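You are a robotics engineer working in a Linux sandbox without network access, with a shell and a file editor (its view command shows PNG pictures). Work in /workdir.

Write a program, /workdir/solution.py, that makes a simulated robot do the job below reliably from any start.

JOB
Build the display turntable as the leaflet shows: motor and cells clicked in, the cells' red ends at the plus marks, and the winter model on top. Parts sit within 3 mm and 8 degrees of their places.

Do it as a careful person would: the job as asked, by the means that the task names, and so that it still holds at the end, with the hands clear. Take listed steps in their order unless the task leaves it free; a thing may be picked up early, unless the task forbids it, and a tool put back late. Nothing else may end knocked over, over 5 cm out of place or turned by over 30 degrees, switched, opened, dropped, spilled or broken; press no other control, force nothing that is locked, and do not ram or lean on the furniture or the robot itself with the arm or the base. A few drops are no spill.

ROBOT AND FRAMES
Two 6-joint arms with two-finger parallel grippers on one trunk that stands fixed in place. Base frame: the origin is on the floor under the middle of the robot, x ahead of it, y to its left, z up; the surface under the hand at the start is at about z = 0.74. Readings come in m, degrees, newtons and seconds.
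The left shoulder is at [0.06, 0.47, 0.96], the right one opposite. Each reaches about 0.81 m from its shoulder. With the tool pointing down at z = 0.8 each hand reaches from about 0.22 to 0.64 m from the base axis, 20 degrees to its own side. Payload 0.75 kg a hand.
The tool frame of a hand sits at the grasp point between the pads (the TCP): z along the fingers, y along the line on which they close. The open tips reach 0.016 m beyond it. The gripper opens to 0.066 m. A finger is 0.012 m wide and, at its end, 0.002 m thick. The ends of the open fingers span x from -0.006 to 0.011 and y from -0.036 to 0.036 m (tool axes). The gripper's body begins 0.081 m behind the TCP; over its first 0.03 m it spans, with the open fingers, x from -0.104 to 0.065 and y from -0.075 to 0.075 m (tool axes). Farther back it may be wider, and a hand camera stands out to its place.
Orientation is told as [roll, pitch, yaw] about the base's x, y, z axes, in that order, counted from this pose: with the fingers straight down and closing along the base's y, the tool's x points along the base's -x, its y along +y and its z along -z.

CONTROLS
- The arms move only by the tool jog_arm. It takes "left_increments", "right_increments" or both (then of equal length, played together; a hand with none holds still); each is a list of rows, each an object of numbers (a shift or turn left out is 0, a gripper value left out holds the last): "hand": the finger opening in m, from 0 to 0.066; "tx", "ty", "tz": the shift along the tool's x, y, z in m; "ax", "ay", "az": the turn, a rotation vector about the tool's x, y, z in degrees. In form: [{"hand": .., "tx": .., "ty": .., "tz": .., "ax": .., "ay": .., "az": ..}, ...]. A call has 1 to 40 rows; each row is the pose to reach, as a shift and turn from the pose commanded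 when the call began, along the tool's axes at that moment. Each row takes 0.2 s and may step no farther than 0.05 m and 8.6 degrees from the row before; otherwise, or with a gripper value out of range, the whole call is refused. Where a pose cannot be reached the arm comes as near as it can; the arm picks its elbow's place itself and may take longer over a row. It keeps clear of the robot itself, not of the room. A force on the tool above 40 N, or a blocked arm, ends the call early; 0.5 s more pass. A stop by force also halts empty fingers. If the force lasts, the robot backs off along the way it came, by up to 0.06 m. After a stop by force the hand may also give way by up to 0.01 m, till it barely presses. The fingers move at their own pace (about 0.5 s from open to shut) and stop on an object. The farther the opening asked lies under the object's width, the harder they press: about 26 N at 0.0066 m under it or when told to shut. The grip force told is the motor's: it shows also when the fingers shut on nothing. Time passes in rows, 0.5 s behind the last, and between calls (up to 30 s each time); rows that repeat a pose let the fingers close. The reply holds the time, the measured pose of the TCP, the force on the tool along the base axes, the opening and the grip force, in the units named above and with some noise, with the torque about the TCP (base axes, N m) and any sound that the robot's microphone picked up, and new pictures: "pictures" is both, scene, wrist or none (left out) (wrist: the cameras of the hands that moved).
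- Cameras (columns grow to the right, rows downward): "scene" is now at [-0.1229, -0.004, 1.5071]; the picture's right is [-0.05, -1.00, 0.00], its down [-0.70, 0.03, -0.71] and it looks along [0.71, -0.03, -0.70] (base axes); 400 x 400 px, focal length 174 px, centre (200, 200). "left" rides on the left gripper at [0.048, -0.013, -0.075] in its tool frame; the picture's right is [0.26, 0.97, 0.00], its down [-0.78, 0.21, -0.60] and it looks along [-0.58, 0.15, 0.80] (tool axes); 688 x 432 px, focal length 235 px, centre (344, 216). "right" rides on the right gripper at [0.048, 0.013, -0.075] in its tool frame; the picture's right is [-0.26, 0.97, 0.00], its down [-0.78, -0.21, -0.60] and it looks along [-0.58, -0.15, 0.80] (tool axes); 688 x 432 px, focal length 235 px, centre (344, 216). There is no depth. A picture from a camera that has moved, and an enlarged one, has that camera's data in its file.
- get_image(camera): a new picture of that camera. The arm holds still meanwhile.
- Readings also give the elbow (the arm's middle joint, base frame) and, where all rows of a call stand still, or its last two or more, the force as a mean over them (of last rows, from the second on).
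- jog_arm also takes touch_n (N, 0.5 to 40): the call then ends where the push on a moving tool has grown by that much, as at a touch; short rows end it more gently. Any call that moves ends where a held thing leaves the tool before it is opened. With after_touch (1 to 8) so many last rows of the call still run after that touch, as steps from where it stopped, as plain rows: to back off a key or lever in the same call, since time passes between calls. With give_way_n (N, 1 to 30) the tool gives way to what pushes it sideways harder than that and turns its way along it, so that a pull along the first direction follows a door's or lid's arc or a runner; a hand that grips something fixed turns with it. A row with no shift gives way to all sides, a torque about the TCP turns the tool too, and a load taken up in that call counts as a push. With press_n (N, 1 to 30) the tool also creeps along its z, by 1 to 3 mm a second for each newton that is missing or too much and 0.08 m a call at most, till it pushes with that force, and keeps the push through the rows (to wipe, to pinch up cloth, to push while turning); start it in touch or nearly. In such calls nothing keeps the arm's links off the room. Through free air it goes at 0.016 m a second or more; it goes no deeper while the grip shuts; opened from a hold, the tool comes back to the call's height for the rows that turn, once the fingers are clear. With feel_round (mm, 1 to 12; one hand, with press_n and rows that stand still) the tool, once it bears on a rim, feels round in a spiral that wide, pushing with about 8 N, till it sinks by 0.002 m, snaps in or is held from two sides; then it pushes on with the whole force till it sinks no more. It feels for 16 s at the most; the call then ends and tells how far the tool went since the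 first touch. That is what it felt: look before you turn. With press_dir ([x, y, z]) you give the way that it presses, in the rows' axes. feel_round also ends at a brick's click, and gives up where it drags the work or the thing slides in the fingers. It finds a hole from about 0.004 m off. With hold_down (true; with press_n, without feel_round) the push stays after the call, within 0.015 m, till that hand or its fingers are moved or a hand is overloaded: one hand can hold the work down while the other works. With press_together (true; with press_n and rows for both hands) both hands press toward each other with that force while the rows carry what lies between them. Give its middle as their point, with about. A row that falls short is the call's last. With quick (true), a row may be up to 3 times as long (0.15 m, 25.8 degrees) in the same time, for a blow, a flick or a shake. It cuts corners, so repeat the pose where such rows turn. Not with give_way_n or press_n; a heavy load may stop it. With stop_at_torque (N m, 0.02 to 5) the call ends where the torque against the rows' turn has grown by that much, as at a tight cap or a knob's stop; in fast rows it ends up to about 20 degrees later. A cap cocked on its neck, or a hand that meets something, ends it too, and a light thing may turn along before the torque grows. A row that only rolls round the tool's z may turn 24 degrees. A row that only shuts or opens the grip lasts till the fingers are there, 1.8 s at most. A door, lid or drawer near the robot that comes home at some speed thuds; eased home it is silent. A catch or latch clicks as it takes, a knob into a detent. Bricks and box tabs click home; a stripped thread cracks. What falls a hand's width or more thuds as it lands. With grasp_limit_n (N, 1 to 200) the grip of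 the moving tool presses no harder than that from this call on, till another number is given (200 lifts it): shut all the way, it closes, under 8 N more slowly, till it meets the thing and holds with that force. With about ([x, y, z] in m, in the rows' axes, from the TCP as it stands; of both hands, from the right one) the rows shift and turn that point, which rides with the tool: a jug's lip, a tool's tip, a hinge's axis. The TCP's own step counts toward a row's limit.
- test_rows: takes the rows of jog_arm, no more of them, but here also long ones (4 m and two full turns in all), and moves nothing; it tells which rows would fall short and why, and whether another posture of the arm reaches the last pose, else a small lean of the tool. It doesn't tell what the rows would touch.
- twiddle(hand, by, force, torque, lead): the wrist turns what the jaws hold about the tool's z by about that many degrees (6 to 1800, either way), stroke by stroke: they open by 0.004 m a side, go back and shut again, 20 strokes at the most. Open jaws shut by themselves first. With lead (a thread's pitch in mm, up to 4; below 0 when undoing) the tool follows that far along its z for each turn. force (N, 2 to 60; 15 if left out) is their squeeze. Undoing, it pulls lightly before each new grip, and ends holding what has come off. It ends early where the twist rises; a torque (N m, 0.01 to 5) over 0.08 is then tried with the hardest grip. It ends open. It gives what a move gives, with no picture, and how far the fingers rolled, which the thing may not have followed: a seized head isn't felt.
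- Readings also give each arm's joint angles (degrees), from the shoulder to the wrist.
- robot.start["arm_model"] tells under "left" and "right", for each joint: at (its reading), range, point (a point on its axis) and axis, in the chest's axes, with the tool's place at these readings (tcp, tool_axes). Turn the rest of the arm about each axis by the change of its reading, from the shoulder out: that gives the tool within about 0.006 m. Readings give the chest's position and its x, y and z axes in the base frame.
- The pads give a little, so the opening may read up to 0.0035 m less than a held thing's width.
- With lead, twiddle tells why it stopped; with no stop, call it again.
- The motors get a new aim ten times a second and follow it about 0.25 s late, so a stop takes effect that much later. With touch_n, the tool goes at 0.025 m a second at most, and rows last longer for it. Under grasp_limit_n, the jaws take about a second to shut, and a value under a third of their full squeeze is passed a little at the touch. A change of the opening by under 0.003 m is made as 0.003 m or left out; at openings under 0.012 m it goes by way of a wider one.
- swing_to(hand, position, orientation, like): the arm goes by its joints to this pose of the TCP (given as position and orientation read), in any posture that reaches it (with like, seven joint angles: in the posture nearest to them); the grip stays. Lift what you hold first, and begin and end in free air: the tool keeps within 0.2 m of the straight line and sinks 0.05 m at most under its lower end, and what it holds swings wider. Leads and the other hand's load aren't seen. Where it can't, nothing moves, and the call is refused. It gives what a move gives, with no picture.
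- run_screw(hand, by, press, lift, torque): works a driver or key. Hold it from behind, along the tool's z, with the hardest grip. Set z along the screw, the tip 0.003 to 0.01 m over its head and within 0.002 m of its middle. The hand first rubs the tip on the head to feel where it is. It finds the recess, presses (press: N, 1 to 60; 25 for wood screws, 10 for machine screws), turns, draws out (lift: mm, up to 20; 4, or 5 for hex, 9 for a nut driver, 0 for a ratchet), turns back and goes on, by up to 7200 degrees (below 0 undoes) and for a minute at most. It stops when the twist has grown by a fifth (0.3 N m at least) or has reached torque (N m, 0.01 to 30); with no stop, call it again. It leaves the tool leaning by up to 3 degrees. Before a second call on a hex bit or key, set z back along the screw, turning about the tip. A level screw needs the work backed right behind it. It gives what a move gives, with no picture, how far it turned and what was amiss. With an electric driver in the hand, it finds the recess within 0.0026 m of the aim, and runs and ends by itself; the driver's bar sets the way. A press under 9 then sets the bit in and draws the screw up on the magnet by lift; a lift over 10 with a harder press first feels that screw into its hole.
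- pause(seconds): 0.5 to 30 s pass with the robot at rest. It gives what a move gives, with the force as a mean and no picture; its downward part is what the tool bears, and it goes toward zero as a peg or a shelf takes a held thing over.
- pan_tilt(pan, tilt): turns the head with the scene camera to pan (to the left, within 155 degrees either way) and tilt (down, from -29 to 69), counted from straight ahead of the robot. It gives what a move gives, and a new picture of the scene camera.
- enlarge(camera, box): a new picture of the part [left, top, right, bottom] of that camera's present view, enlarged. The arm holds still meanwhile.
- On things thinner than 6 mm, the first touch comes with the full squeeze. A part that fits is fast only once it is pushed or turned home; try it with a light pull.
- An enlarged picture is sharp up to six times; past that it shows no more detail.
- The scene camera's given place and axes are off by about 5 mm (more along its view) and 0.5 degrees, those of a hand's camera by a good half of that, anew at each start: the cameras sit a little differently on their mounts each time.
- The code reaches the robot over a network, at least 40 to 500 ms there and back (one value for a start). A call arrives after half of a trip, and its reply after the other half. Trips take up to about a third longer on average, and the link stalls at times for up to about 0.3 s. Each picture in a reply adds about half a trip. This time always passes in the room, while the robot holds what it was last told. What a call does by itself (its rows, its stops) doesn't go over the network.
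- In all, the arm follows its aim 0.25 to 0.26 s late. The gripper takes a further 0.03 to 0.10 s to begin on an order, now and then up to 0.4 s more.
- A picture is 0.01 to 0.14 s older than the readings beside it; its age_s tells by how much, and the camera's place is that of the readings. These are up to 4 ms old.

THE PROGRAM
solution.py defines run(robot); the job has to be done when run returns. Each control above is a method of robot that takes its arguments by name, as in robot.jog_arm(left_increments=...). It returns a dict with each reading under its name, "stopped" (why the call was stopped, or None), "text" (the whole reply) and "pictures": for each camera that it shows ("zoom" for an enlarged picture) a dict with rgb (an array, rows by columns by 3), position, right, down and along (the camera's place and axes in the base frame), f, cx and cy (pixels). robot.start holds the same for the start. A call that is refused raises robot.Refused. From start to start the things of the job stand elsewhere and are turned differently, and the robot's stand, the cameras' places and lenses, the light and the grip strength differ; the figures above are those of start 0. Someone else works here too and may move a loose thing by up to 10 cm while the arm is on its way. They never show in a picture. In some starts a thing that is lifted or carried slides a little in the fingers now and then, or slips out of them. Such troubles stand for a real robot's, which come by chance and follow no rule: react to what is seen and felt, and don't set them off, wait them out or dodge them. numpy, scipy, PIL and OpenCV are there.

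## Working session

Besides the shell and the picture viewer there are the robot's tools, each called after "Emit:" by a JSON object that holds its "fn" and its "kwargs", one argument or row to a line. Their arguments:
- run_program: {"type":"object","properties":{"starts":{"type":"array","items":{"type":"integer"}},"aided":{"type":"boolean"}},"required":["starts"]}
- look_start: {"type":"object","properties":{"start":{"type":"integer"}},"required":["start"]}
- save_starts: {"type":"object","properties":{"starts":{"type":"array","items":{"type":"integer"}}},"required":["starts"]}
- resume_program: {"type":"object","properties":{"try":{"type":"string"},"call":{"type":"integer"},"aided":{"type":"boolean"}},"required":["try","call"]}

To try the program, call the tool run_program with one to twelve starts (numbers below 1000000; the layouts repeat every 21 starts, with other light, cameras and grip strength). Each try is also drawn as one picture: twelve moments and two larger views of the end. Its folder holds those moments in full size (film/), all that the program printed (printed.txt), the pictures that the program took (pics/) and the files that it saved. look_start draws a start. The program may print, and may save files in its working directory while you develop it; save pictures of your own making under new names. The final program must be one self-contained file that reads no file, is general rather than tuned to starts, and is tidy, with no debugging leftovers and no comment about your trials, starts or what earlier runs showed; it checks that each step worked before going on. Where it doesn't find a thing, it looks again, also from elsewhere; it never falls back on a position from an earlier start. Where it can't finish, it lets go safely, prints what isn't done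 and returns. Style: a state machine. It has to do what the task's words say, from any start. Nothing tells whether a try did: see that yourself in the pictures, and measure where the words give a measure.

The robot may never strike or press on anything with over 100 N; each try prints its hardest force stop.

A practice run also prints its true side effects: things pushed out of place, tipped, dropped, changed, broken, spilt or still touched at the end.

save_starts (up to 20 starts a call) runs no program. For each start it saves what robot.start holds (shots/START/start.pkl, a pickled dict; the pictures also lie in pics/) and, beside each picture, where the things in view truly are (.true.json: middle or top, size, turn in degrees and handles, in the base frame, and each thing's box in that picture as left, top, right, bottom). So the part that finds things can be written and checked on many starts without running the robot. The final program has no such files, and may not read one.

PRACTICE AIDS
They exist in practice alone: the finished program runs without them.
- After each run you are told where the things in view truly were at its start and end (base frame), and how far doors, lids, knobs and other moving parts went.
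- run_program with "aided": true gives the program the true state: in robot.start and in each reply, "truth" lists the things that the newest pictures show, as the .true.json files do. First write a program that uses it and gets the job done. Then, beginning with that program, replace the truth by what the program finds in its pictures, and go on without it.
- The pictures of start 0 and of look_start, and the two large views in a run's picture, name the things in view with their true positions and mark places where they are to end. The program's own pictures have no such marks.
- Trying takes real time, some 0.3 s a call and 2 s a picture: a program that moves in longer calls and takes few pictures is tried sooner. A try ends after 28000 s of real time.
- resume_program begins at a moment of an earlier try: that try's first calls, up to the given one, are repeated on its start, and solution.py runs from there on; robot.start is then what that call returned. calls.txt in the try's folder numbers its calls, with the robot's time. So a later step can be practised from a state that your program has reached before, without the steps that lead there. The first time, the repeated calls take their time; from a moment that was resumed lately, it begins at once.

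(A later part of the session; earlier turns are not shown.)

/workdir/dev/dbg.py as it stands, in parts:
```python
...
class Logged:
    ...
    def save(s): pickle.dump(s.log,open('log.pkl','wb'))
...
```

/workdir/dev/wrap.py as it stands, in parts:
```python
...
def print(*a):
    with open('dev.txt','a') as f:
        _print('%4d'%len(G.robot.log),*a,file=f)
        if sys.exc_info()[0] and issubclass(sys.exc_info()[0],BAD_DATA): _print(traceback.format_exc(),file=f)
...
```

View /tmp/m.png

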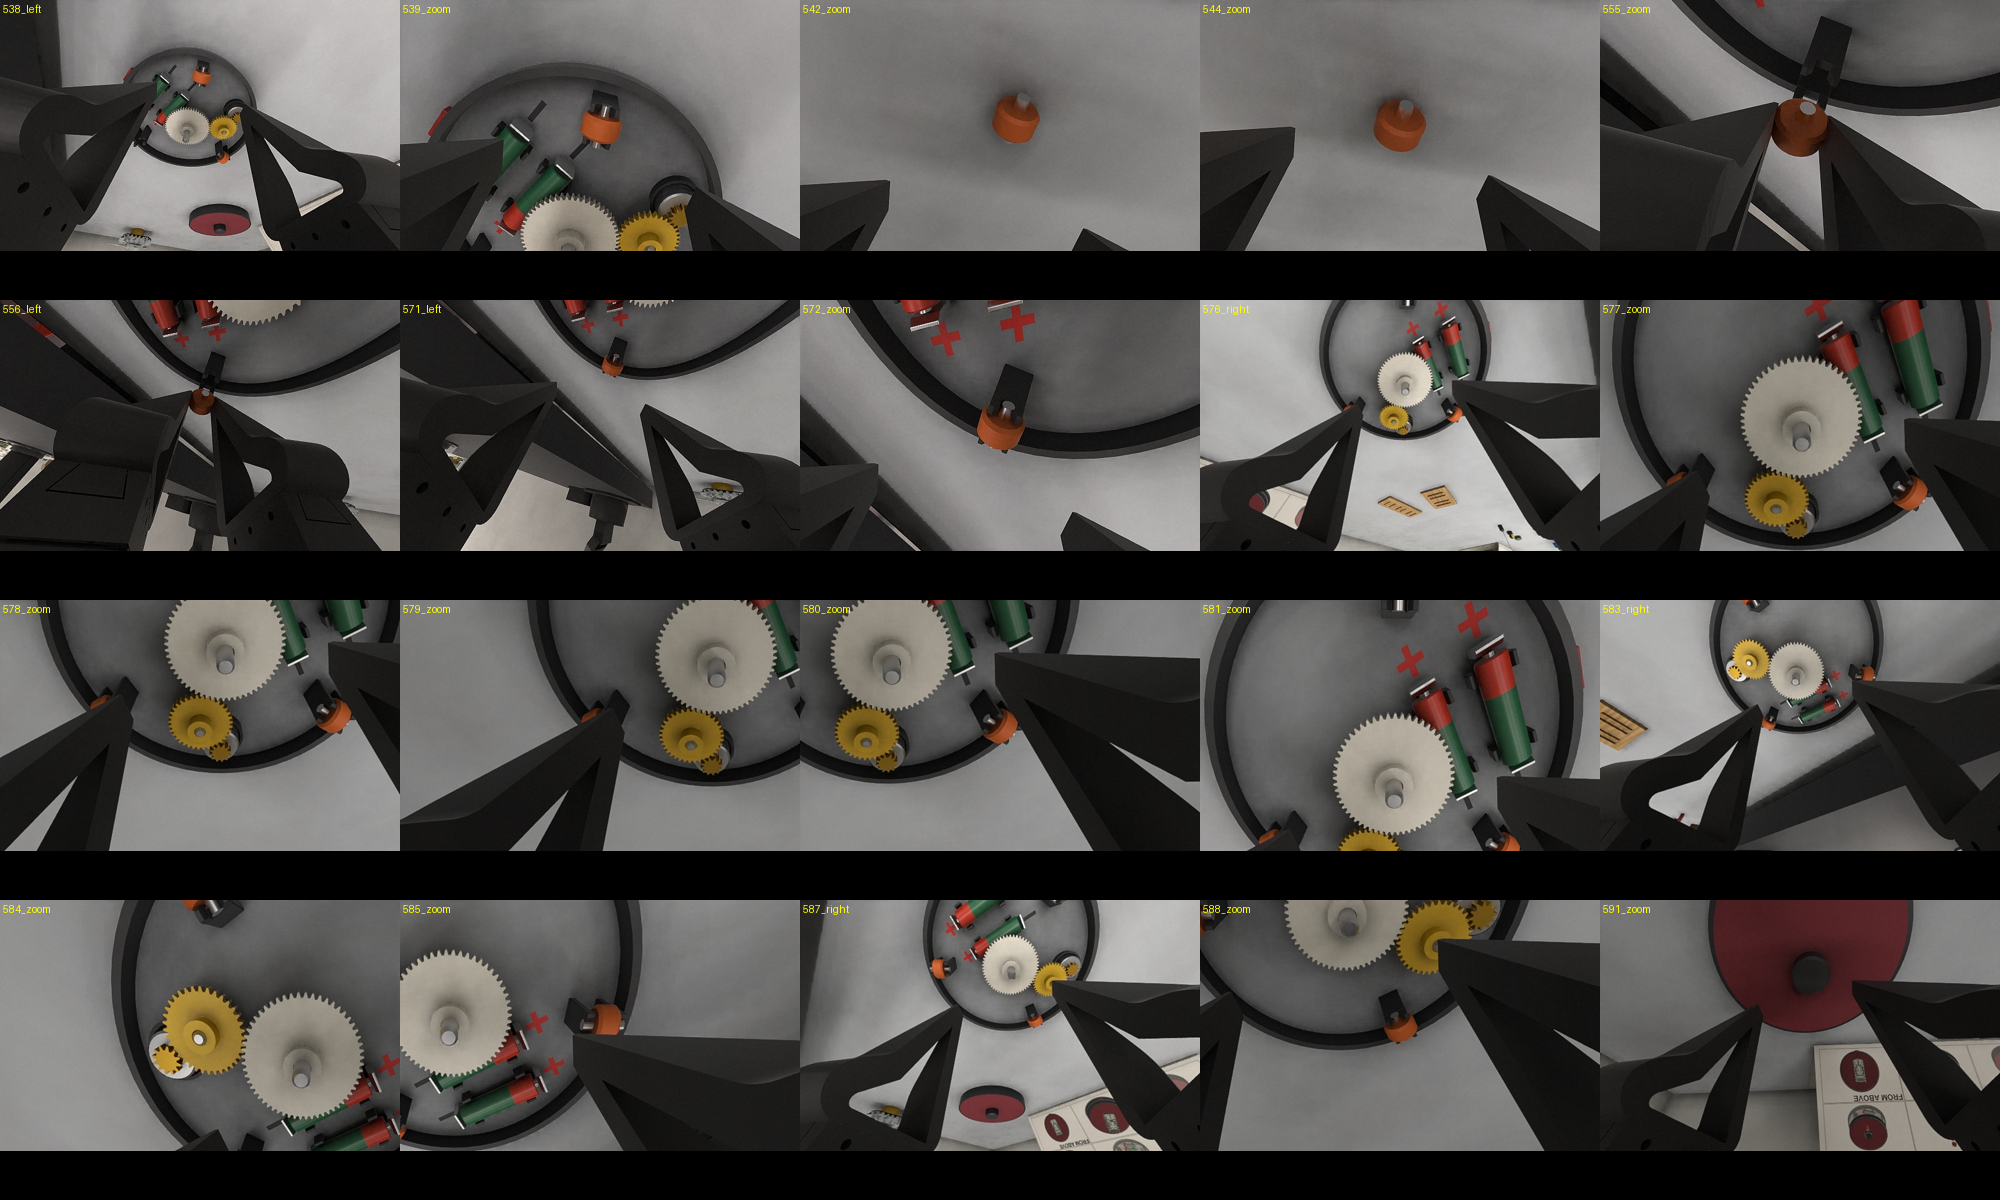

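Emit:
{"fn": "run_program", "kwargs": {
  "starts": [724,725,726,727,728,729,730,731,732,733]
}}

```text
start 724: the program ran to its end; ended at 731 s after 526 calls; force stops 0; side effects: none; picture: runs/050_start724/film.png
truly, at the start (base frame, m): turntable base middle [0.567, -0.014, 0.768], turned -88.0 degrees; small gear middle [0.522, 0.137, 0.746], turned 101.0 degrees; large gear middle [0.286, -0.008, 0.746], turned 134.0 degrees; orange roller middle [0.58, 0.186, 0.749], turned 85.0 degrees; orange roller middle [0.387, 0.168, 0.749], turned -142.0 degrees; turntable platter middle [0.573, -0.261, 0.758], turned 1.0 degrees; mounted winter model middle [0.402, -0.394, 0.766], turned 146.0 degrees; small motor middle [0.315, 0.095, 0.752], turned -140.0 degrees; green cell middle [0.533, 0.353, 0.747], turned -64.0 degrees; green cell middle [0.32, 0.185, 0.747], turned -103.0 degrees; cell rest middle [0.496, 0.285, 0.745], turned -90.0 degrees; roller rest middle [0.606, 0.285, 0.744], turned -90.0 degrees
truly, at the end (base frame, m): turntable base middle [0.339, 0.037, 0.768], turned -149.0 degrees; small gear middle [0.386, 0.025, 0.772], turned 102.0 degrees; large gear middle [0.34, 0.036, 0.772], turned -90.0 degrees; orange roller middle [0.268, 0.036, 0.775], turned -179.0 degrees; orange roller middle [0.375, 0.099, 0.775], turned 61.0 degrees; orange roller middle [0.377, -0.026, 0.775], turned -59.0 degrees; turntable platter middle [0.34, 0.037, 0.784], turned 46.0 degrees; mounted winter model middle [0.333, 0.05, 0.813], turned -150.0 degrees; small motor middle [0.406, 0.037, 0.76], turned -79.0 degrees; green cell middle [0.309, 0.088, 0.757], turned -149.0 degrees; green cell middle [0.324, 0.062, 0.757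], turned -149.0 degrees; model fuel can middle [0.291, 0.62, 0.751], turned -75.0 degrees; model tool chest middle [0.221, 0.69, 0.748], turned -80.0 degrees; turret shell middle [0.306, 0.708, 0.752], turned -84.0 degrees; cell rest middle [0.496, 0.285, 0.745], turned -90.0 degrees

start 725: the program ran to its end; ended at 806 s after 605 calls; force stops 0; side effects: none; picture: runs/050_start725/film.png
truly, at the start (base frame, m): turntable base middle [0.388, -0.035, 0.768], turned -178.0 degrees; small gear middle [0.565, 0.391, 0.746], turned -43.0 degrees; large gear middle [0.603, 0.113, 0.746], turned -93.0 degrees; orange roller middle [0.724, 0.268, 0.749], turned -85.0 degrees; orange roller middle [0.52, 0.075, 0.749], turned -148.0 degrees; orange roller middle [0.629, 0.035, 0.749], turned 85.0 degrees; turntable platter middle [0.481, -0.272, 0.758], turned 8.0 degrees; mounted winter model middle [0.532, -0.466, 0.766], turned 38.0 degrees; small motor middle [0.493, 0.179, 0.752], turned -148.0 degrees; green cell middle [0.412, 0.345, 0.747], turned -144.0 degrees; green cell middle [0.347, 0.184, 0.747], turned -21.0 degrees; cell rest middle [0.496, 0.285, 0.745], turned -90.0 degrees; turntable leaflet middle [0.791, -0.061, 0.873], turned -90.0 degrees; roller rest middle [0.606, 0.285, 0.744], turned -90.0 degrees
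truly, at the end (base frame, m): turntable base middle [0.336, 0.035, 0.768], turned -179.0 degrees; small gear middle [0.37, 0.001, 0.772], turned -102.0 degrees; large gear middle [0.335, 0.033, 0.772], turned -52.0 degrees; orange roller middle [0.398, 0.07, 0.775], turned 31.0 degrees; orange roller middle [0.337, -0.039, 0.775], turned 91.0 degrees; orange roller middle [0.273, 0.068, 0.775], turned 151.0 degrees; turntable platter middle [0.336, 0.034, 0.784], turned 173.0 degrees; mounted winter model middle [0.336, 0.05, 0.813], turned 180.0 degrees; small motor middle [0.393, 0.001, 0.76], turned -147.0 degrees; green cell middle [0.335, 0.093, 0.757], turned -179.0 degrees; green cell middle [0.335, 0.063, 0.757], turned -179.0 degrees; model fuel can middle [0.291, 0.62, 0.751], turned -75.0 degrees; model fuel can middle [0.221, 0.62, 0.751], turned -105.0 degrees; model tool chest middle [0.221, 0.69, 0.748], turned -80.0 degrees; turret shell middle [0.306, 0.708, 0.752], turned -84.0 degrees; model aerial middle [0.466, 0.63, 0.776], turned -90.0 degrees
seat: the large gear does not go into its seat

start 726: the program ran to its end; ended at 749 s after 541 calls; force stops 0; side effects: none; picture: runs/050_start726/film.png
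truly, at the start (base frame, m): turntable base middle [0.384, -0.024, 0.768], turned -129.0 degrees; small gear middle [0.56, -0.015, 0.746], turned 26.0 degrees; large gear middle [0.75, 0.394, 0.746], turned -27.0 degrees; orange roller middle [0.629, 0.45, 0.749], turned 99.0 degrees; orange roller middle [0.68, 0.239, 0.749], turned -29.0 degrees; turntable platter middle [0.518, -0.267, 0.758], turned -88.0 degrees; mounted winter model middle [0.532, -0.442, 0.766], turned -60.0 degrees; small motor middle [0.409, 0.145, 0.752], turned 22.0 degrees; green cell middle [0.584, 0.174, 0.747], turned 57.0 degrees; green cell middle [0.53, 0.159, 0.747], turned 120.0 degrees; cell rest middle [0.496, 0.285, 0.745], turned -90.0 degrees; roller rest middle [0.606, 0.285, 0.744], turned -90.0 degrees
truly, at the end (base frame, m): turntable base middle [0.3, 0.083, 0.768], turned -126.0 degrees; small gear middle [0.348, 0.089, 0.772], turned 95.0 degrees; large gear middle [0.302, 0.082, 0.772], turned 25.0 degrees; orange roller middle [0.235, 0.052, 0.775], turned 24.0 degrees; orange roller middle [0.36, 0.04, 0.775], turned -36.0 degrees; orange roller middle [0.308, 0.154, 0.775], turned 84.0 degrees; turntable platter middle [0.302, 0.082, 0.784], turned -94.0 degrees; mounted winter model middle [0.289, 0.092, 0.813], turned -126.0 degrees; small motor middle [0.362, 0.109, 0.76], turned 63.0 degrees; green cell middle [0.252, 0.117, 0.757], turned -126.0 degrees; green cell middle [0.277, 0.099, 0.757], turned -126.0 degrees; model fuel can middle [0.291, 0.62, 0.751], turned -75.0 degrees; model tool chest middle [0.221, 0.69, 0.748], turned -80.0 degrees; turret shell middle [0.306, 0.708, 0.752], turned -84.0 degrees; cell rest middle [0.496, 0.285, 0.745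], turned -90.0 degrees; model gun middle [0.388, 0.787, 0.746], turned -87.0 degrees

start 727: the program ran to its end; ended at 790 s after 565 calls; force stops 0; side effects: none; picture: runs/050_start727/film.png
truly, at the start (base frame, m): turntable base middle [0.518, -0.046, 0.768], turned -174.0 degrees; small gear middle [0.706, 0.359, 0.746], turned -45.0 degrees; large gear middle [0.369, 0.223, 0.746], turned -136.0 degrees; orange roller middle [0.653, -0.056, 0.749], turned 29.0 degrees; orange roller middle [0.457, 0.177, 0.749], turned 144.0 degrees; orange roller middle [0.321, 0.006, 0.749], turned 12.0 degrees; turntable platter middle [0.585, -0.264, 0.758], turned -85.0 degrees; mounted winter model middle [0.56, -0.461, 0.766], turned 179.0 degrees; small motor middle [0.451, 0.111, 0.752], turned -3.0 degrees; green cell middle [0.557, 0.231, 0.747], turned -36.0 degrees; green cell middle [0.587, 0.14, 0.747], turned 124.0 degrees; cell rest middle [0.496, 0.285, 0.745], turned -90.0 degrees; roller rest middle [0.606, 0.285, 0.744], turned -90.0 degrees
truly, at the end (base frame, m): turntable base middle [0.33, 0.041, 0.768], turned 174.0 degrees; small gear middle [0.36, 0.004, 0.772], turned 175.0 degrees; large gear middle [0.33, 0.04, 0.772], turned -156.0 degrees; orange roller middle [0.272, 0.082, 0.775], turned 144.0 degrees; orange roller middle [0.395, 0.07, 0.775], turned 24.0 degrees; turntable platter middle [0.33, 0.041, 0.784], turned -46.0 degrees; mounted winter model middle [0.332, 0.056, 0.813], turned 174.0 degrees; small motor middle [0.384, 0.002, 0.76], turned 53.0 degrees; green cell middle [0.333, 0.07, 0.757], turned 174.0 degrees; green cell middle [0.336, 0.1, 0.757], turned 174.0 degrees; model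 fuel can middle [0.291, 0.62, 0.751], turned -75.0 degrees; model fuel can middle [0.221, 0.62, 0.751], turned -105.0 degrees; model tool chest middle [0.221, 0.69, 0.748], turned -80.0 degrees; turret shell middle [0.306, 0.708, 0.752], turned -84.0 degrees; model aerial middle [0.466, 0.63, 0.776], turned -90.0 degrees; cell rest middle [0.496, 0.285, 0.745], turned -90.0 degrees

start 728: the program ran to its end; ended at 769 s after 567 calls; force stops 0; side effects: none; picture: runs/050_start728/film.png
truly, at the start (base frame, m): turntable base middle [0.579, -0.025, 0.768], turned 178.0 degrees; small gear middle [0.363, 0.205, 0.746], turned -149.0 degrees; large gear middle [0.443, 0.132, 0.746], turned -148.0 degrees; orange roller middle [0.592, 0.108, 0.749], turned -19.0 degrees; orange roller middle [0.451, -0.066, 0.749], turned 131.0 degrees; orange roller middle [0.731, 0.292, 0.749], turned 130.0 degrees; turntable platter middle [0.482, -0.276, 0.758], turned -176.0 degrees; mounted winter model middle [0.706, -0.356, 0.766], turned -12.0 degrees; small motor middle [0.545, 0.171, 0.752], turned -85.0 degrees; green cell middle [0.362, 0.316, 0.747], turned 8.0 degrees; green cell middle [0.554, 0.262, 0.747], turned 86.0 degrees; cell rest middle [0.496, 0.285, 0.745], turned -90.0 degrees; roller rest middle [0.606, 0.285, 0.744], turned -90.0 degrees
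truly, at the end (base frame, m): turntable base middle [0.336, 0.042, 0.768], turned 174.0 degrees; small gear middle [0.365, 0.004, 0.772], turned -156.0 degrees; large gear middle [0.336, 0.041, 0.772], turned -155.0 degrees; orange roller middle [0.402, 0.07, 0.775], turned -157.0 degrees; orange roller middle [0.328, -0.031, 0.775], turned 84.0 degrees; orange roller middle [0.278, 0.084, 0.775], turned 144.0 degrees; turntable platter middle [0.336, 0.041, 0.784], turned 178.0 degrees; mounted winter model middle [0.338, 0.056, 0.813], turned 173.0 degrees; small motor middle [0.389, 0.001, 0.76], turned -79.0 degrees; green cell middle [0.342, 0.1, 0.757], turned 174.0 degrees; green cell middle [0.339, 0.07, 0.757], turned 174.0 degrees; model fuel can middle [0.291, 0.62, 0.751], turned -75.0 degrees; model fuel can middle [0.221, 0.62, 0.751], turned -105.0 degrees; model tool chest middle [0.221, 0.69, 0.748], turned -80.0 degrees; turret shell middle [0.306, 0.708, 0.752], turned -84.0 degrees; model aerial middle [0.466, 0.63, 0.776], turned -90.0 degrees

start 729: the program ran to its end; ended at 837 s after 533 calls; force stops 0; side effects: none; picture: runs/050_start729/film.png
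truly, at the start (base frame, m): turntable base middle [0.569, -0.038, 0.768], turned 168.0 degrees; small gear middle [0.416, 0.152, 0.746], turned 9.0 degrees; large gear middle [0.512, 0.156, 0.746], turned 150.0 degrees; orange roller middle [0.389, 0.212, 0.749], turned -114.0 degrees; orange roller middle [0.426, -0.082, 0.749], turned 15.0 degrees; orange roller middle [0.582, 0.166, 0.749], turned 142.0 degrees; turntable platter middle [0.421, -0.261, 0.758], turned -91.0 degrees; mounted winter model middle [0.586, -0.502, 0.766], turned 179.0 degrees; small motor middle [0.394, 0.089, 0.752], turned -82.0 degrees; green cell middle [0.685, 0.288, 0.747], turned 155.0 degrees; green cell middle [0.679, 0.194, 0.747], turned -178.0 degrees; cell rest middle [0.496, 0.285, 0.745], turned -90.0 degrees
truly, at the end (base frame, m): turntable base middle [0.333, 0.041, 0.768], turned 106.0 degrees; large gear middle [0.332, 0.041, 0.772], turned 121.0 degrees; orange roller middle [0.35, 0.111, 0.775], turned -104.0 degrees; turntable platter middle [0.333, 0.041, 0.784], turned -59.0 degrees; mounted winter model middle [0.348, 0.045, 0.813], turned 106.0 degrees; green cell middle [0.361, 0.049, 0.758], turned 107.0 degrees; green cell middle [0.39, 0.057, 0.757], turned 106.0 degrees; model fuel can middle [0.291, 0.62, 0.751], turned -75.0 degrees; model fuel can middle [0.221, 0.62, 0.751], turned -105.0 degrees; model tool chest middle [0.221, 0.69, 0.748], turned -80.0 degrees; turret shell middle [0.306, 0.708, 0.752], turned -84.0 degrees; model aerial middle [0.466, 0.63, 0.776], turned -90.0 degrees; cell rest middle [0.496, 0.285, 0.745], turned -90.0 degrees

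start 730: the program ran to its end; ended at 780 s after 529 calls; force stops 0; side effects: none; picture: runs/050_start730/film.png
truly, at the start (base frame, m): turntable base middle [0.576, -0.02, 0.768], turned 94.0 degrees; small gear middle [0.438, 0.123, 0.746], turned 70.0 degrees; large gear middle [0.568, 0.171, 0.746], turned 8.0 degrees; orange roller middle [0.561, 0.238, 0.749], turned 82.0 degrees; orange roller middle [0.452, 0.4, 0.749], turned -88.0 degrees; orange roller middle [0.724, 0.354, 0.749], turned -90.0 degrees; turntable platter middle [0.48, -0.295, 0.758], turned -140.0 degrees; mounted winter model middle [0.436, -0.512, 0.766], turned -144.0 degrees; small motor middle [0.38, 0.063, 0.752], turned -4.0 degrees; green cell middle [0.556, 0.33, 0.747], turned 43.0 degrees; green cell middle [0.386, 0.219, 0.747], turned -35.0 degrees; cell rest middle [0.496, 0.285, 0.745], turned -90.0 degrees; roller rest middle [0.606, 0.285, 0.744], turned -90.0 degrees
truly, at the end (base frame, m): turntable base middle [0.338, 0.036, 0.768], turned 47.0 degrees; large gear middle [0.337, 0.037, 0.772], turned -18.0 degrees; orange roller middle [0.406, 0.059, 0.775], turned 17.0 degrees; turntable platter middle [0.337, 0.038, 0.784], turned -106.0 degrees; mounted winter model middle [0.348, 0.028, 0.813], turned 47.0 degrees; green cell middle [0.359, 0.017, 0.757], turned 48.0 degrees; green cell middle [0.381, -0.003, 0.757], turned 48.0 degrees; model fuel can middle [0.291, 0.62, 0.751], turned -75.0 degrees; model tool chest middle [0.221, 0.69, 0.748], turned -80.0 degrees; turret shell middle [0.306, 0.708, 0.752], turned -84.0 degrees; cell rest middle [0.496, 0.285, 0.745], turned -90.0 degrees

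start 731: the program ran to its end; ended at 685 s after 426 calls; force stops 0; side effects: none; picture: runs/050_start731/film.png
truly, at the start (base frame, m): turntable base middle [0.543, -0.027, 0.768], turned -90.0 degrees; small gear middle [0.384, 0.367, 0.746], turned 32.0 degrees; large gear middle [0.639, 0.417, 0.746], turned -23.0 degrees; orange roller middle [0.521, 0.107, 0.749], turned -85.0 degrees; orange roller middle [0.46, 0.117, 0.749], turned 102.0 degrees; turntable platter middle [0.365, -0.271, 0.758], turned -63.0 degrees; mounted winter model middle [0.576, -0.24, 0.766], turned -174.0 degrees; small motor middle [0.499, 0.165, 0.752], turned -170.0 degrees; green cell middle [0.551, 0.373, 0.747], turned 95.0 degrees; green cell middle [0.408, 0.181, 0.747], turned 111.0 degrees; cell rest middle [0.496, 0.285, 0.745], turned -90.0 degrees; roller rest middle [0.606, 0.285, 0.744], turned -90.0 degrees; model aerial middle [0.466, 0.63, 0.776], turned -90.0 degrees; model fuel can middle [0.291, 0.62, 0.751], turned -75.0 degrees
truly, at the end (base frame, m): turntable base middle [0.34, 0.024, 0.768], turned -128.0 degrees; small gear middle [0.388, 0.028, 0.772], turned -8.0 degrees; large gear middle [0.341, 0.024, 0.772], turned -75.0 degrees; orange roller middle [0.275, -0.003, 0.775], turned -158.0 degrees; orange roller middle [0.351, 0.095, 0.775], turned 82.0 degrees; orange roller middle [0.398, -0.022, 0.775], turned 142.0 degrees; turntable platter middle [0.342, 0.023, 0.784], turned -26.0 degrees; mounted winter model middle [0.33, 0.033, 0.813], turned -129.0 degrees; small motor middle [0.403, 0.047, 0.76], turned 93.0 degrees; green cell middle [0.294, 0.06, 0.757], turned -128.0 degrees; green cell middle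 [0.318, 0.042, 0.757], turned -128.0 degrees; model fuel can middle [0.221, 0.62, 0.751], turned -105.0 degrees; model tool chest middle [0.221, 0.69, 0.748], turned -80.0 degrees; turret shell middle [0.306, 0.708, 0.752], turned -84.0 degrees; model aerial middle [0.466, 0.63, 0.776], turned -90.0 degrees; cell rest middle [0.496, 0.285, 0.745], turned -90.0 degrees

start 732: the program ran to its end; ended at 913 s after 533 calls; force stops 0; side effects: none; picture: runs/050_start732/film.png
truly, at the start (base frame, m): turntable base middle [0.556, 0.002, 0.768], turned -83.0 degrees; small gear middle [0.423, 0.355, 0.746], turned 169.0 degrees; large gear middle [0.298, 0.001, 0.746], turned 151.0 degrees; orange roller middle [0.564, 0.219, 0.749], turned 35.0 degrees; orange roller middle [0.698, 0.324, 0.749], turned -171.0 degrees; turntable platter middle [0.522, -0.225, 0.758], turned 5.0 degrees; mounted winter model middle [0.543, -0.466, 0.766], turned -148.0 degrees; small motor middle [0.332, 0.143, 0.752], turned 134.0 degrees; green cell middle [0.412, 0.287, 0.747], turned 64.0 degrees; green cell middle [0.587, 0.296, 0.751], turned 0.0 degrees; cell rest middle [0.496, 0.285, 0.745], turned -90.0 degrees; roller rest middle [0.623, 0.32, 0.744], turned -89.0 degrees
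truly, at the end (base frame, m): turntable base middle [0.346, 0.038, 0.768], turned -133.0 degrees; large gear middle [0.347, 0.037, 0.772], turned 154.0 degrees; orange roller middle [0.278, 0.016, 0.775], turned 17.0 degrees; turntable platter middle [0.347, 0.037, 0.784], turned 37.0 degrees; mounted winter model middle [0.336, 0.048, 0.813], turned -134.0 degrees; green cell middle [0.324, 0.057, 0.757], turned -133.0 degrees; green cell middle [0.302, 0.077, 0.757], turned -133.0 degrees; model tool chest middle [0.221, 0.69, 0.748], turned -80.0 degrees; turret shell middle [0.306, 0.708, 0.752], turned -84.0 degrees; cell rest middle [0.496, 0.285, 0.745], turned -90.0 degrees; model gun middle [0.388, 0.787, 0.746], turned -87.0 degrees

start 733: the program ran to its end; ended at 780 s after 546 calls; force stops 0; side effects: none; picture: runs/050_start733/film.png
truly, at the start (base frame, m): turntable base middle [0.449, 0.013, 0.768], turned 156.0 degrees; small gear middle [0.698, 0.379, 0.746], turned 84.0 degrees; large gear middle [0.638, 0.15, 0.746], turned 126.0 degrees; orange roller middle [0.416, 0.343, 0.749], turned 25.0 degrees; orange roller middle [0.678, 0.279, 0.749], turned -95.0 degrees; orange roller middle [0.623, 0.437, 0.749], turned 13.0 degrees; turntable platter middle [0.442, -0.271, 0.758], turned -122.0 degrees; mounted winter model middle [0.532, -0.514, 0.766], turned -179.0 degrees; small motor middle [0.552, 0.186, 0.752], turned 43.0 degrees; green cell middle [0.38, 0.262, 0.747], turned -49.0 degrees; green cell middle [0.498, 0.185, 0.747], turned -56.0 degrees; cell rest middle [0.496, 0.285, 0.745], turned -90.0 degrees; roller rest middle [0.606, 0.285, 0.744], turned -90.0 degrees; model fuel can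 middle [0.291, 0.62, 0.751], turned -75.0 degrees; model aerial middle [0.466, 0.63, 0.776], turned -90.0 degrees
truly, at the end (base frame, m): turntable base middle [0.33, 0.04, 0.768], turned 167.0 degrees; small gear middle [0.354, -0.001, 0.772], turned 43.0 degrees; large gear middle [0.33, 0.039, 0.772], turned -8.0 degrees; orange roller middle [0.398, 0.06, 0.775], turned 17.0 degrees; orange roller middle [0.277, 0.088, 0.775], turned 137.0 degrees; orange roller middle [0.314, -0.032, 0.775], turned -103.0 degrees; turntable platter middle [0.33, 0.039, 0.784], turned -15.0 degrees; mounted winter model middle [0.334, 0.054, 0.813], turned 166.0 degrees; small motor middle [0.378, -0.006, 0.76], turned 30.0 degrees; green cell middle [0.343, 0.097, 0.757], turned 167.0 degrees; green cell middle [0.336, 0.068, 0.757], turned 167.0 degrees; model fuel can middle [0.291, 0.62, 0.751], turned -75.0 degrees; model tool chest middle [0.221, 0.69, 0.748], turned -80.0 degrees; turret shell middle [0.306, 0.708, 0.752], turned -84.0 degrees; model aerial middle [0.466, 0.63, 0.776], turned -90.0 degrees; cell rest middle [0.496, 0.285, 0.745], turned -90.0 degrees
carry: the right arm did not arrive: stopped in row 7 (right hand): the held thing left the tool; the commanded pose is now the measured one
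```

```bash
cd /workdir; cat dev/insp.py; for s in 724 725 726 727 728 729 730 731 732 733; do echo "== $s"; cat runs/050_start$s/printed.txt; done; python3 dev/insp.py 050 727 729 730 732
```

```text
import sys,glob,cv2,numpy as np,os
ims=[]
for s in sys.argv[2:]:
    fs=sorted(glob.glob('/workdir/runs/%s_start%s/pics/*.png'%(sys.argv[1],s)),key=lambda f:int(os.path.basename(f).split('_')[0]))
    i=max(i for i in range(len(fs)-5) if fs[i].endswith('right.png') and all(f.endswith('zoom.png') for f in fs[i+1:i+6]))
    j=next((j for j in range(i+1,i+8) if fs[j].endswith('right.png')),i)
    for f in (fs[i],fs[j]):
        im=cv2.imread(f)[20:400,150:540]; im=(255*(im/255.)**.7).astype(np.uint8)
        cv2.putText(im,s+' '+os.path.basename(f),(4,14),0,.5,(255,0,0),1); ims.append(im)
while len(ims)%4: ims.append(ims[0]*0)
cv2.imwrite('/tmp/m.png',np.vstack([np.hstack(ims[k:k+4]) for k in range(0,len(ims),4)]))
== 724
== 725
seat: the large gear does not go into its seat
== 726
== 727
== 728
== 729
== 730
== 731
== 732
== 733
carry: the right arm did not arrive: stopped in row 7 (right hand): the held thing left the tool; the commanded pose is now the measured one
```

View /tmp/m.png

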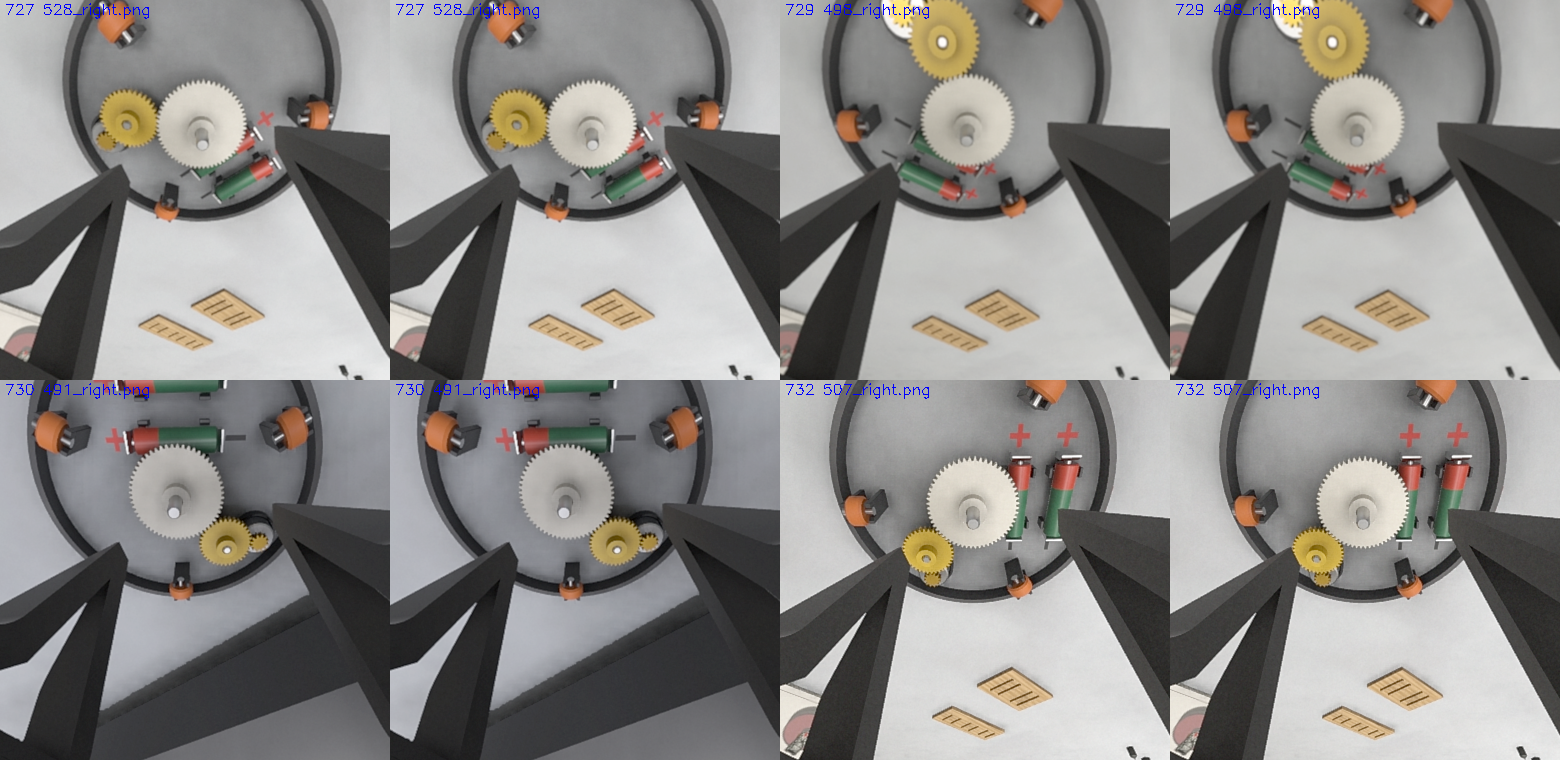

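```bash
cd /workdir; python3 - <<'E'
import numpy as np
# base x,y,yaw ; platter x,y,z ; model x,y,z,yaw (end readouts)
D={724:((.339,.037,-149),(.34,.037,.784),(.333,.05,.813,-150)),
725:((.336,.035,-179),(.336,.034,.784),(.336,.05,.813,180)),
726:((.3,.083,-126),(.302,.082,.784),(.289,.092,.813,-126)),
727:((.33,.041,174),(.33,.041,.784),(.332,.056,.813,174)),
728:((.336,.042,174),(.336,.041,.784),(.338,.056,.813,173)),
729:((.333,.041,106),(.333,.041,.784),(.348,.045,.813,106)),
730:((.338,.036,47),(.337,.038,.784),(.348,.028,.813,47)),
731:((.34,.024,-128),(.342,.023,.784),(.33,.033,.813,-129)),
732:((.346,.038,-133),(.347,.037,.784),(.336,.048,.813,-134)),
733:((.33,.04,167),(.33,.039,.784),(.334,.054,.813,166))}
for s,(b,p,m) in D.items():
    a=np.radians(b[2]);R=np.array([[np.cos(a),np.sin(a)],[-np.sin(a),np.cos(a)]])
    print(s,'platter',np.round(1e3*R@(np.array(p[:2])-b[:2]),1),'model',np.round(1e3*R@(np.array(m[:2])-p[:2]),1),'dyaw',(m[3]-b[2]+180)%360-180)
E
grep -n -i "left the tool" runs/050_start733/calls.txt | cut -c1-200; tail -3 runs/050_start733/calls.txt | cut -c1-200
python3 - <<'E'
from PIL import Image
a=[Image.open(f'/workdir/runs/050_start{s}/film.png').convert('RGB') for s in (725,733)]
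m=Image.new('RGB',(sum(i.width for i in a),max(i.height for i in a)));x=0
for i in a: m.paste(i,(x,0));x+=i.width
m.thumbnail((2000,1400));m.save('/tmp/m.png')
E
ls runs/050_start733/pics | grep png | tail -30 | tr '\n' ' '
```

```text
724 platter [-0.9  0.5] model [ -0.7 -14.7] dyaw -1
725 platter [0. 1.] model [ -0.3 -16. ] dyaw -1
726 platter [-0.4  2.2] model [ -0.4 -16.4] dyaw 0
727 platter [0. 0.] model [ -0.4 -15.1] dyaw 0
728 platter [-0.1  1. ] model [ -0.4 -15.1] dyaw -1
729 platter [0. 0.] model [ -0.3 -15.5] dyaw 0
730 platter [0.8 2.1] model [  0.2 -14.9] dyaw 0
731 platter [-0.4  2.2] model [ -0.5 -15.6] dyaw -1
732 platter [0.  1.4] model [ -0.5 -15.5] dyaw -1
733 platter [-0.2  1. ] model [ -0.5 -15.5] dyaw -1
544 774.1 s get_image
545 774.6 s enlarge
546 779.5 s jog_arm
463_zoom.png 466_right.png 467_zoom.png 468_zoom.png 469_zoom.png 470_zoom.png 471_zoom.png 473_zoom.png 478_zoom.png 492_zoom.png 514_zoom.png 516_zoom.png 519_zoom.png 543_scene.png 544_zoom.png 545_zoom.png 546_zoom.png 547_zoom.png 548_zoom.png 549_zoom.png 550_zoom.png 551_zoom.png 554_zoom.png 556_zoom.png 573_zoom.png 574_right.png 577_zoom.png 578_right.png 590_right.png 591_zoom.png 
```

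View /tmp/m.png

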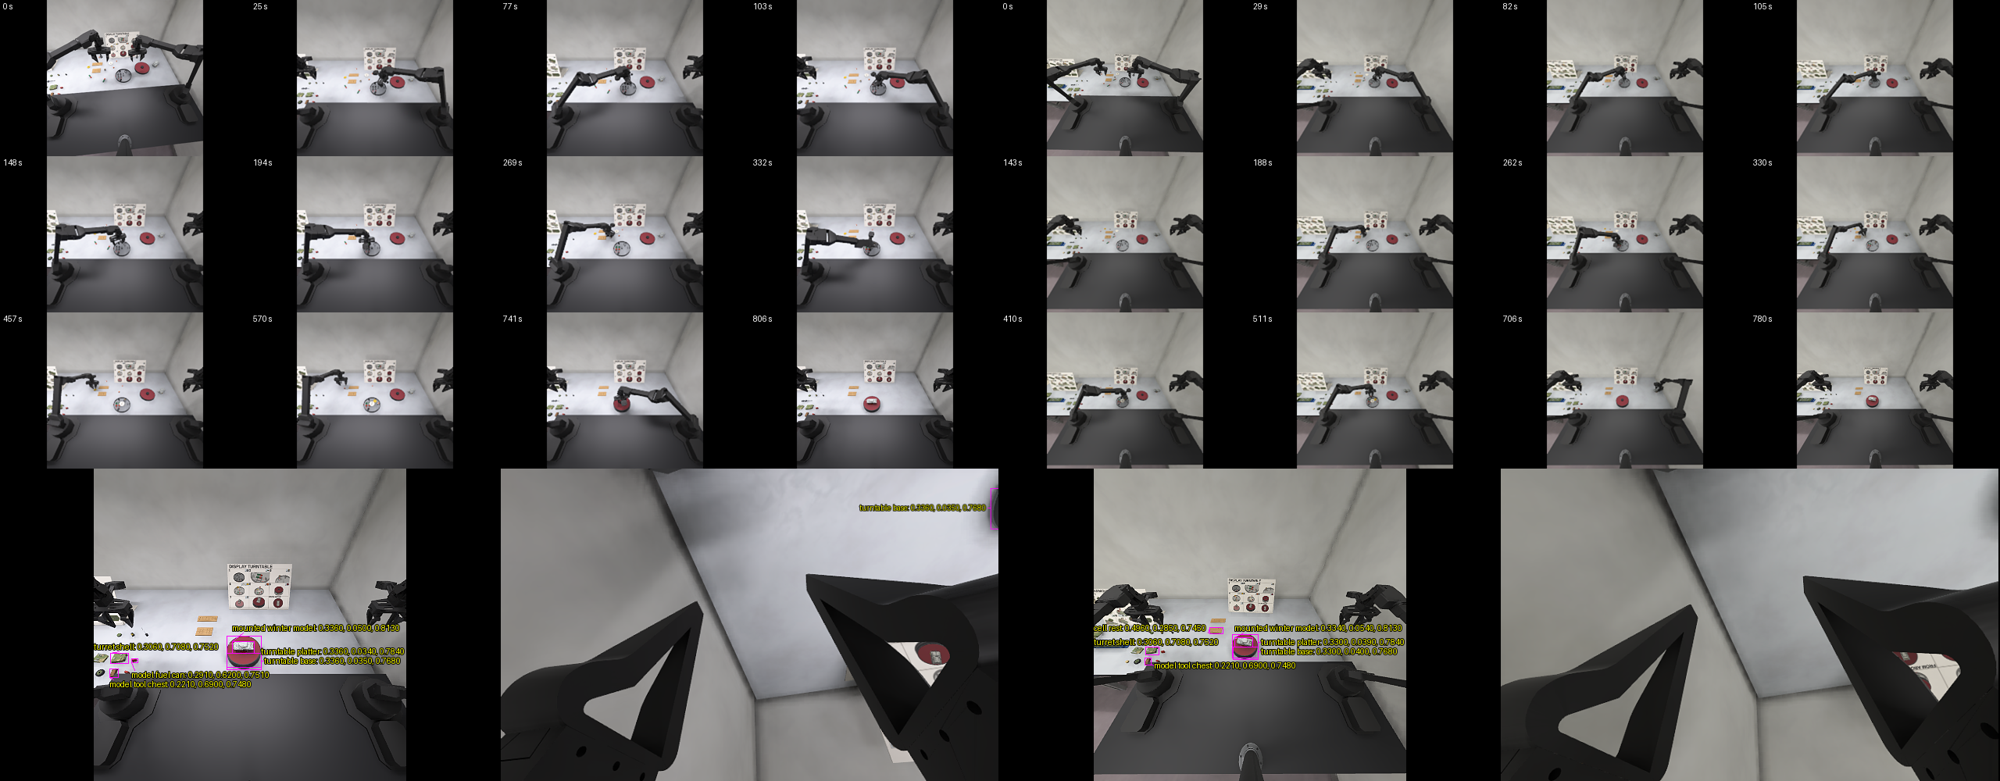

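```bash
cd /workdir; python3 - <<'E'
from PIL import Image, ImageDraw
import glob,os
def seq(s): return sorted(glob.glob(f'runs/050_start{s}/pics/*.png'),key=lambda f:int(os.path.basename(f).split('_')[0]))
a=[f for f in seq(733) if int(os.path.basename(f).split('_')[0]) in (514,516,519,543,554,556,573,591)]
b=[f for f in seq(725) if 215<=int(os.path.basename(f).split('_')[0])<=400]
print([os.path.basename(f) for f in b])
b=b[::max(1,len(b)//24)][:27]
fs=a+b
W,H=285,200
m=Image.new('RGB',(W*7,H*5))
for i,f in enumerate(fs[:35]):
    im=Image.open(f).convert('RGB'); im.thumbnail((W,H))
    ImageDraw.Draw(im).text((3,3),f.split('/')[1][-3:]+' '+os.path.basename(f),fill=(255,255,0))
    m.paste(im,((i%7)*W,(i//7)*H))
m.save('/tmp/m.png')
E
```

```text
['221_zoom.png', '222_left.png', '231_zoom.png', '232_left.png', '234_zoom.png', '235_left.png', '243_zoom.png', '244_left.png', '246_zoom.png', '247_left.png', '255_zoom.png', '256_left.png', '262_zoom.png', '263_left.png', '269_zoom.png', '270_left.png', '280_zoom.png', '281_left.png', '287_zoom.png', '288_left.png', '297_zoom.png', '298_left.png', '307_zoom.png', '308_left.png', '315_zoom.png', '316_left.png', '342_zoom.png', '345_zoom.png', '357_zoom.png', '358_left.png', '370_left.png', '371_zoom.png', '374_zoom.png', '376_zoom.png', '386_zoom.png', '387_left.png', '398_left.png', '399_zoom.png']
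```

View /tmp/m.png

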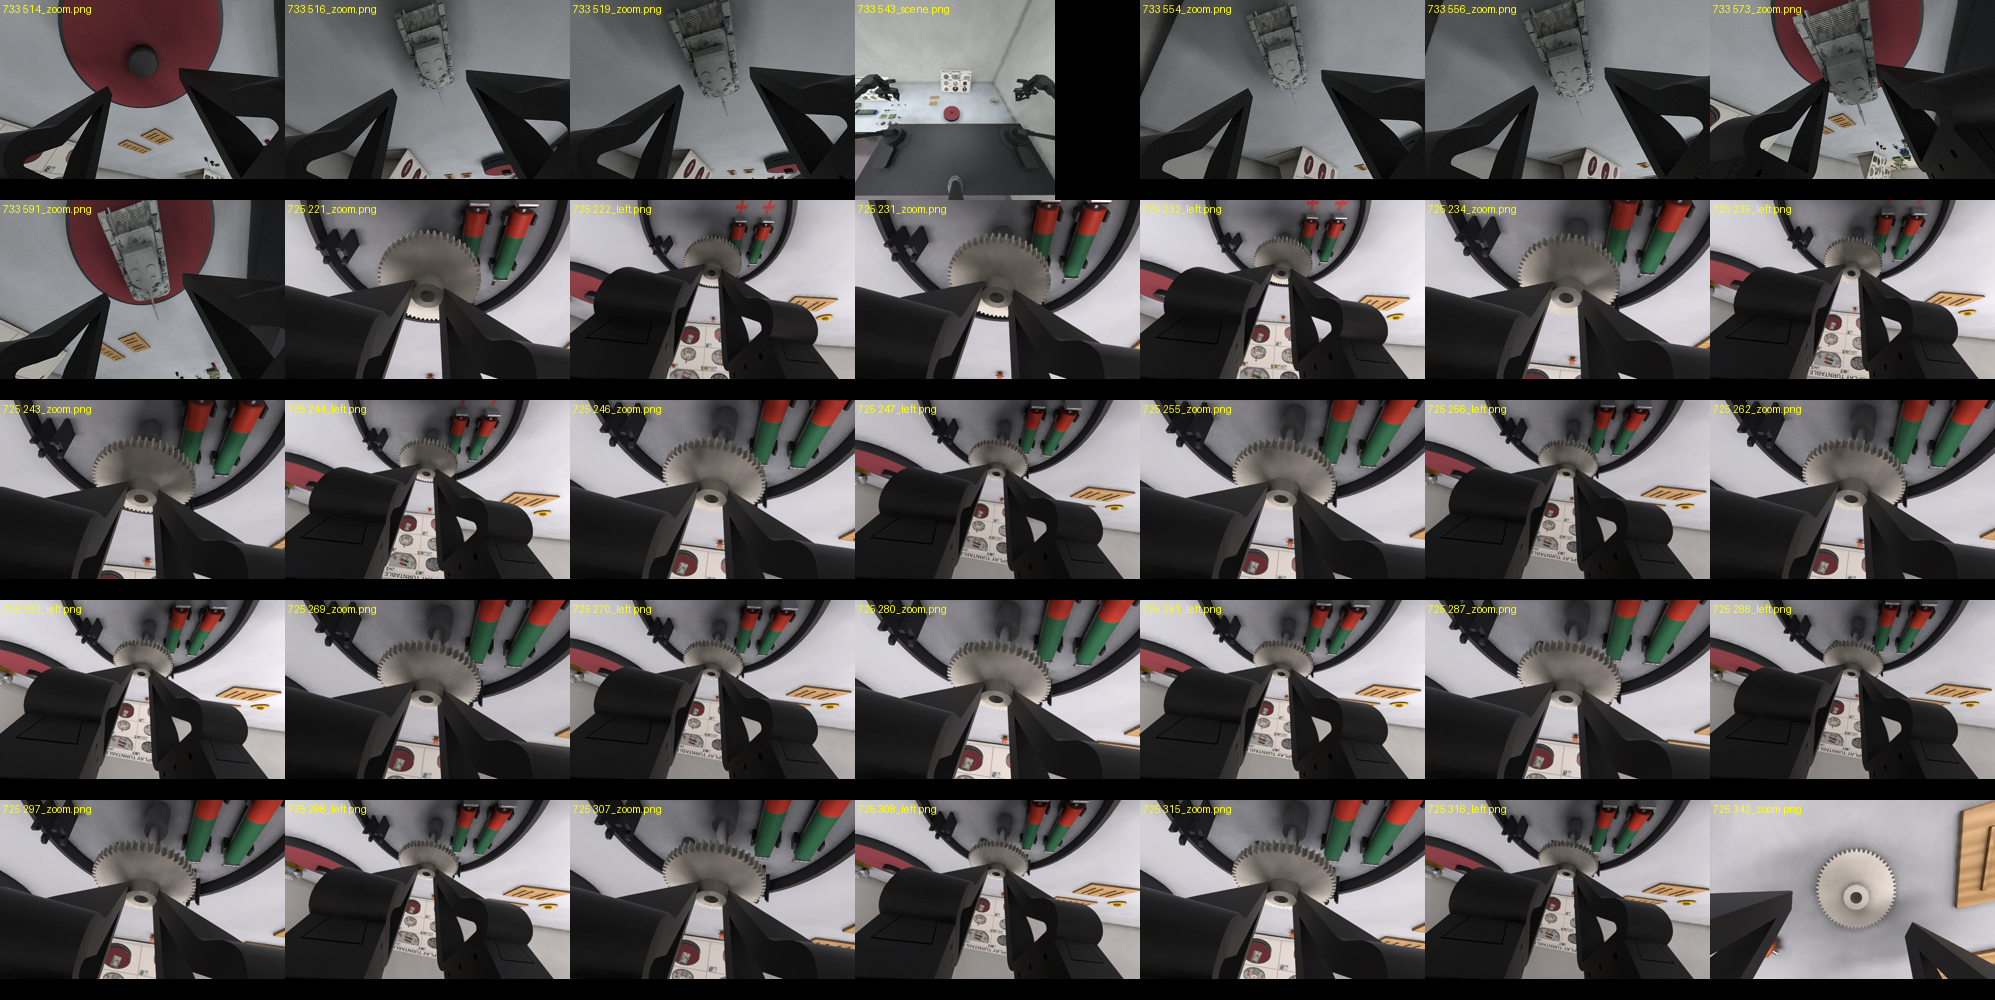

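```bash
cd /workdir; cmp solution.py /tmp/final_046.py && echo SAME; grep -nE "open\(|truth|imwrite|pickle|np\.load|imread" solution.py | head; grep -nE "^(import|from) " solution.py; grep -niE "#.*(trial|start [0-9]|earlier run|tried)" solution.py | head; python3 -m py_compile solution.py && echo OK
```

```text
SAME
7:import contextlib
8:import copy
9:import enum
10:import itertools
11:from dataclasses import dataclass, field, replace
13:import cv2
14:import numpy as np
15:from scipy import ndimage, optimize
16:from scipy.spatial import ConvexHull
OK
```

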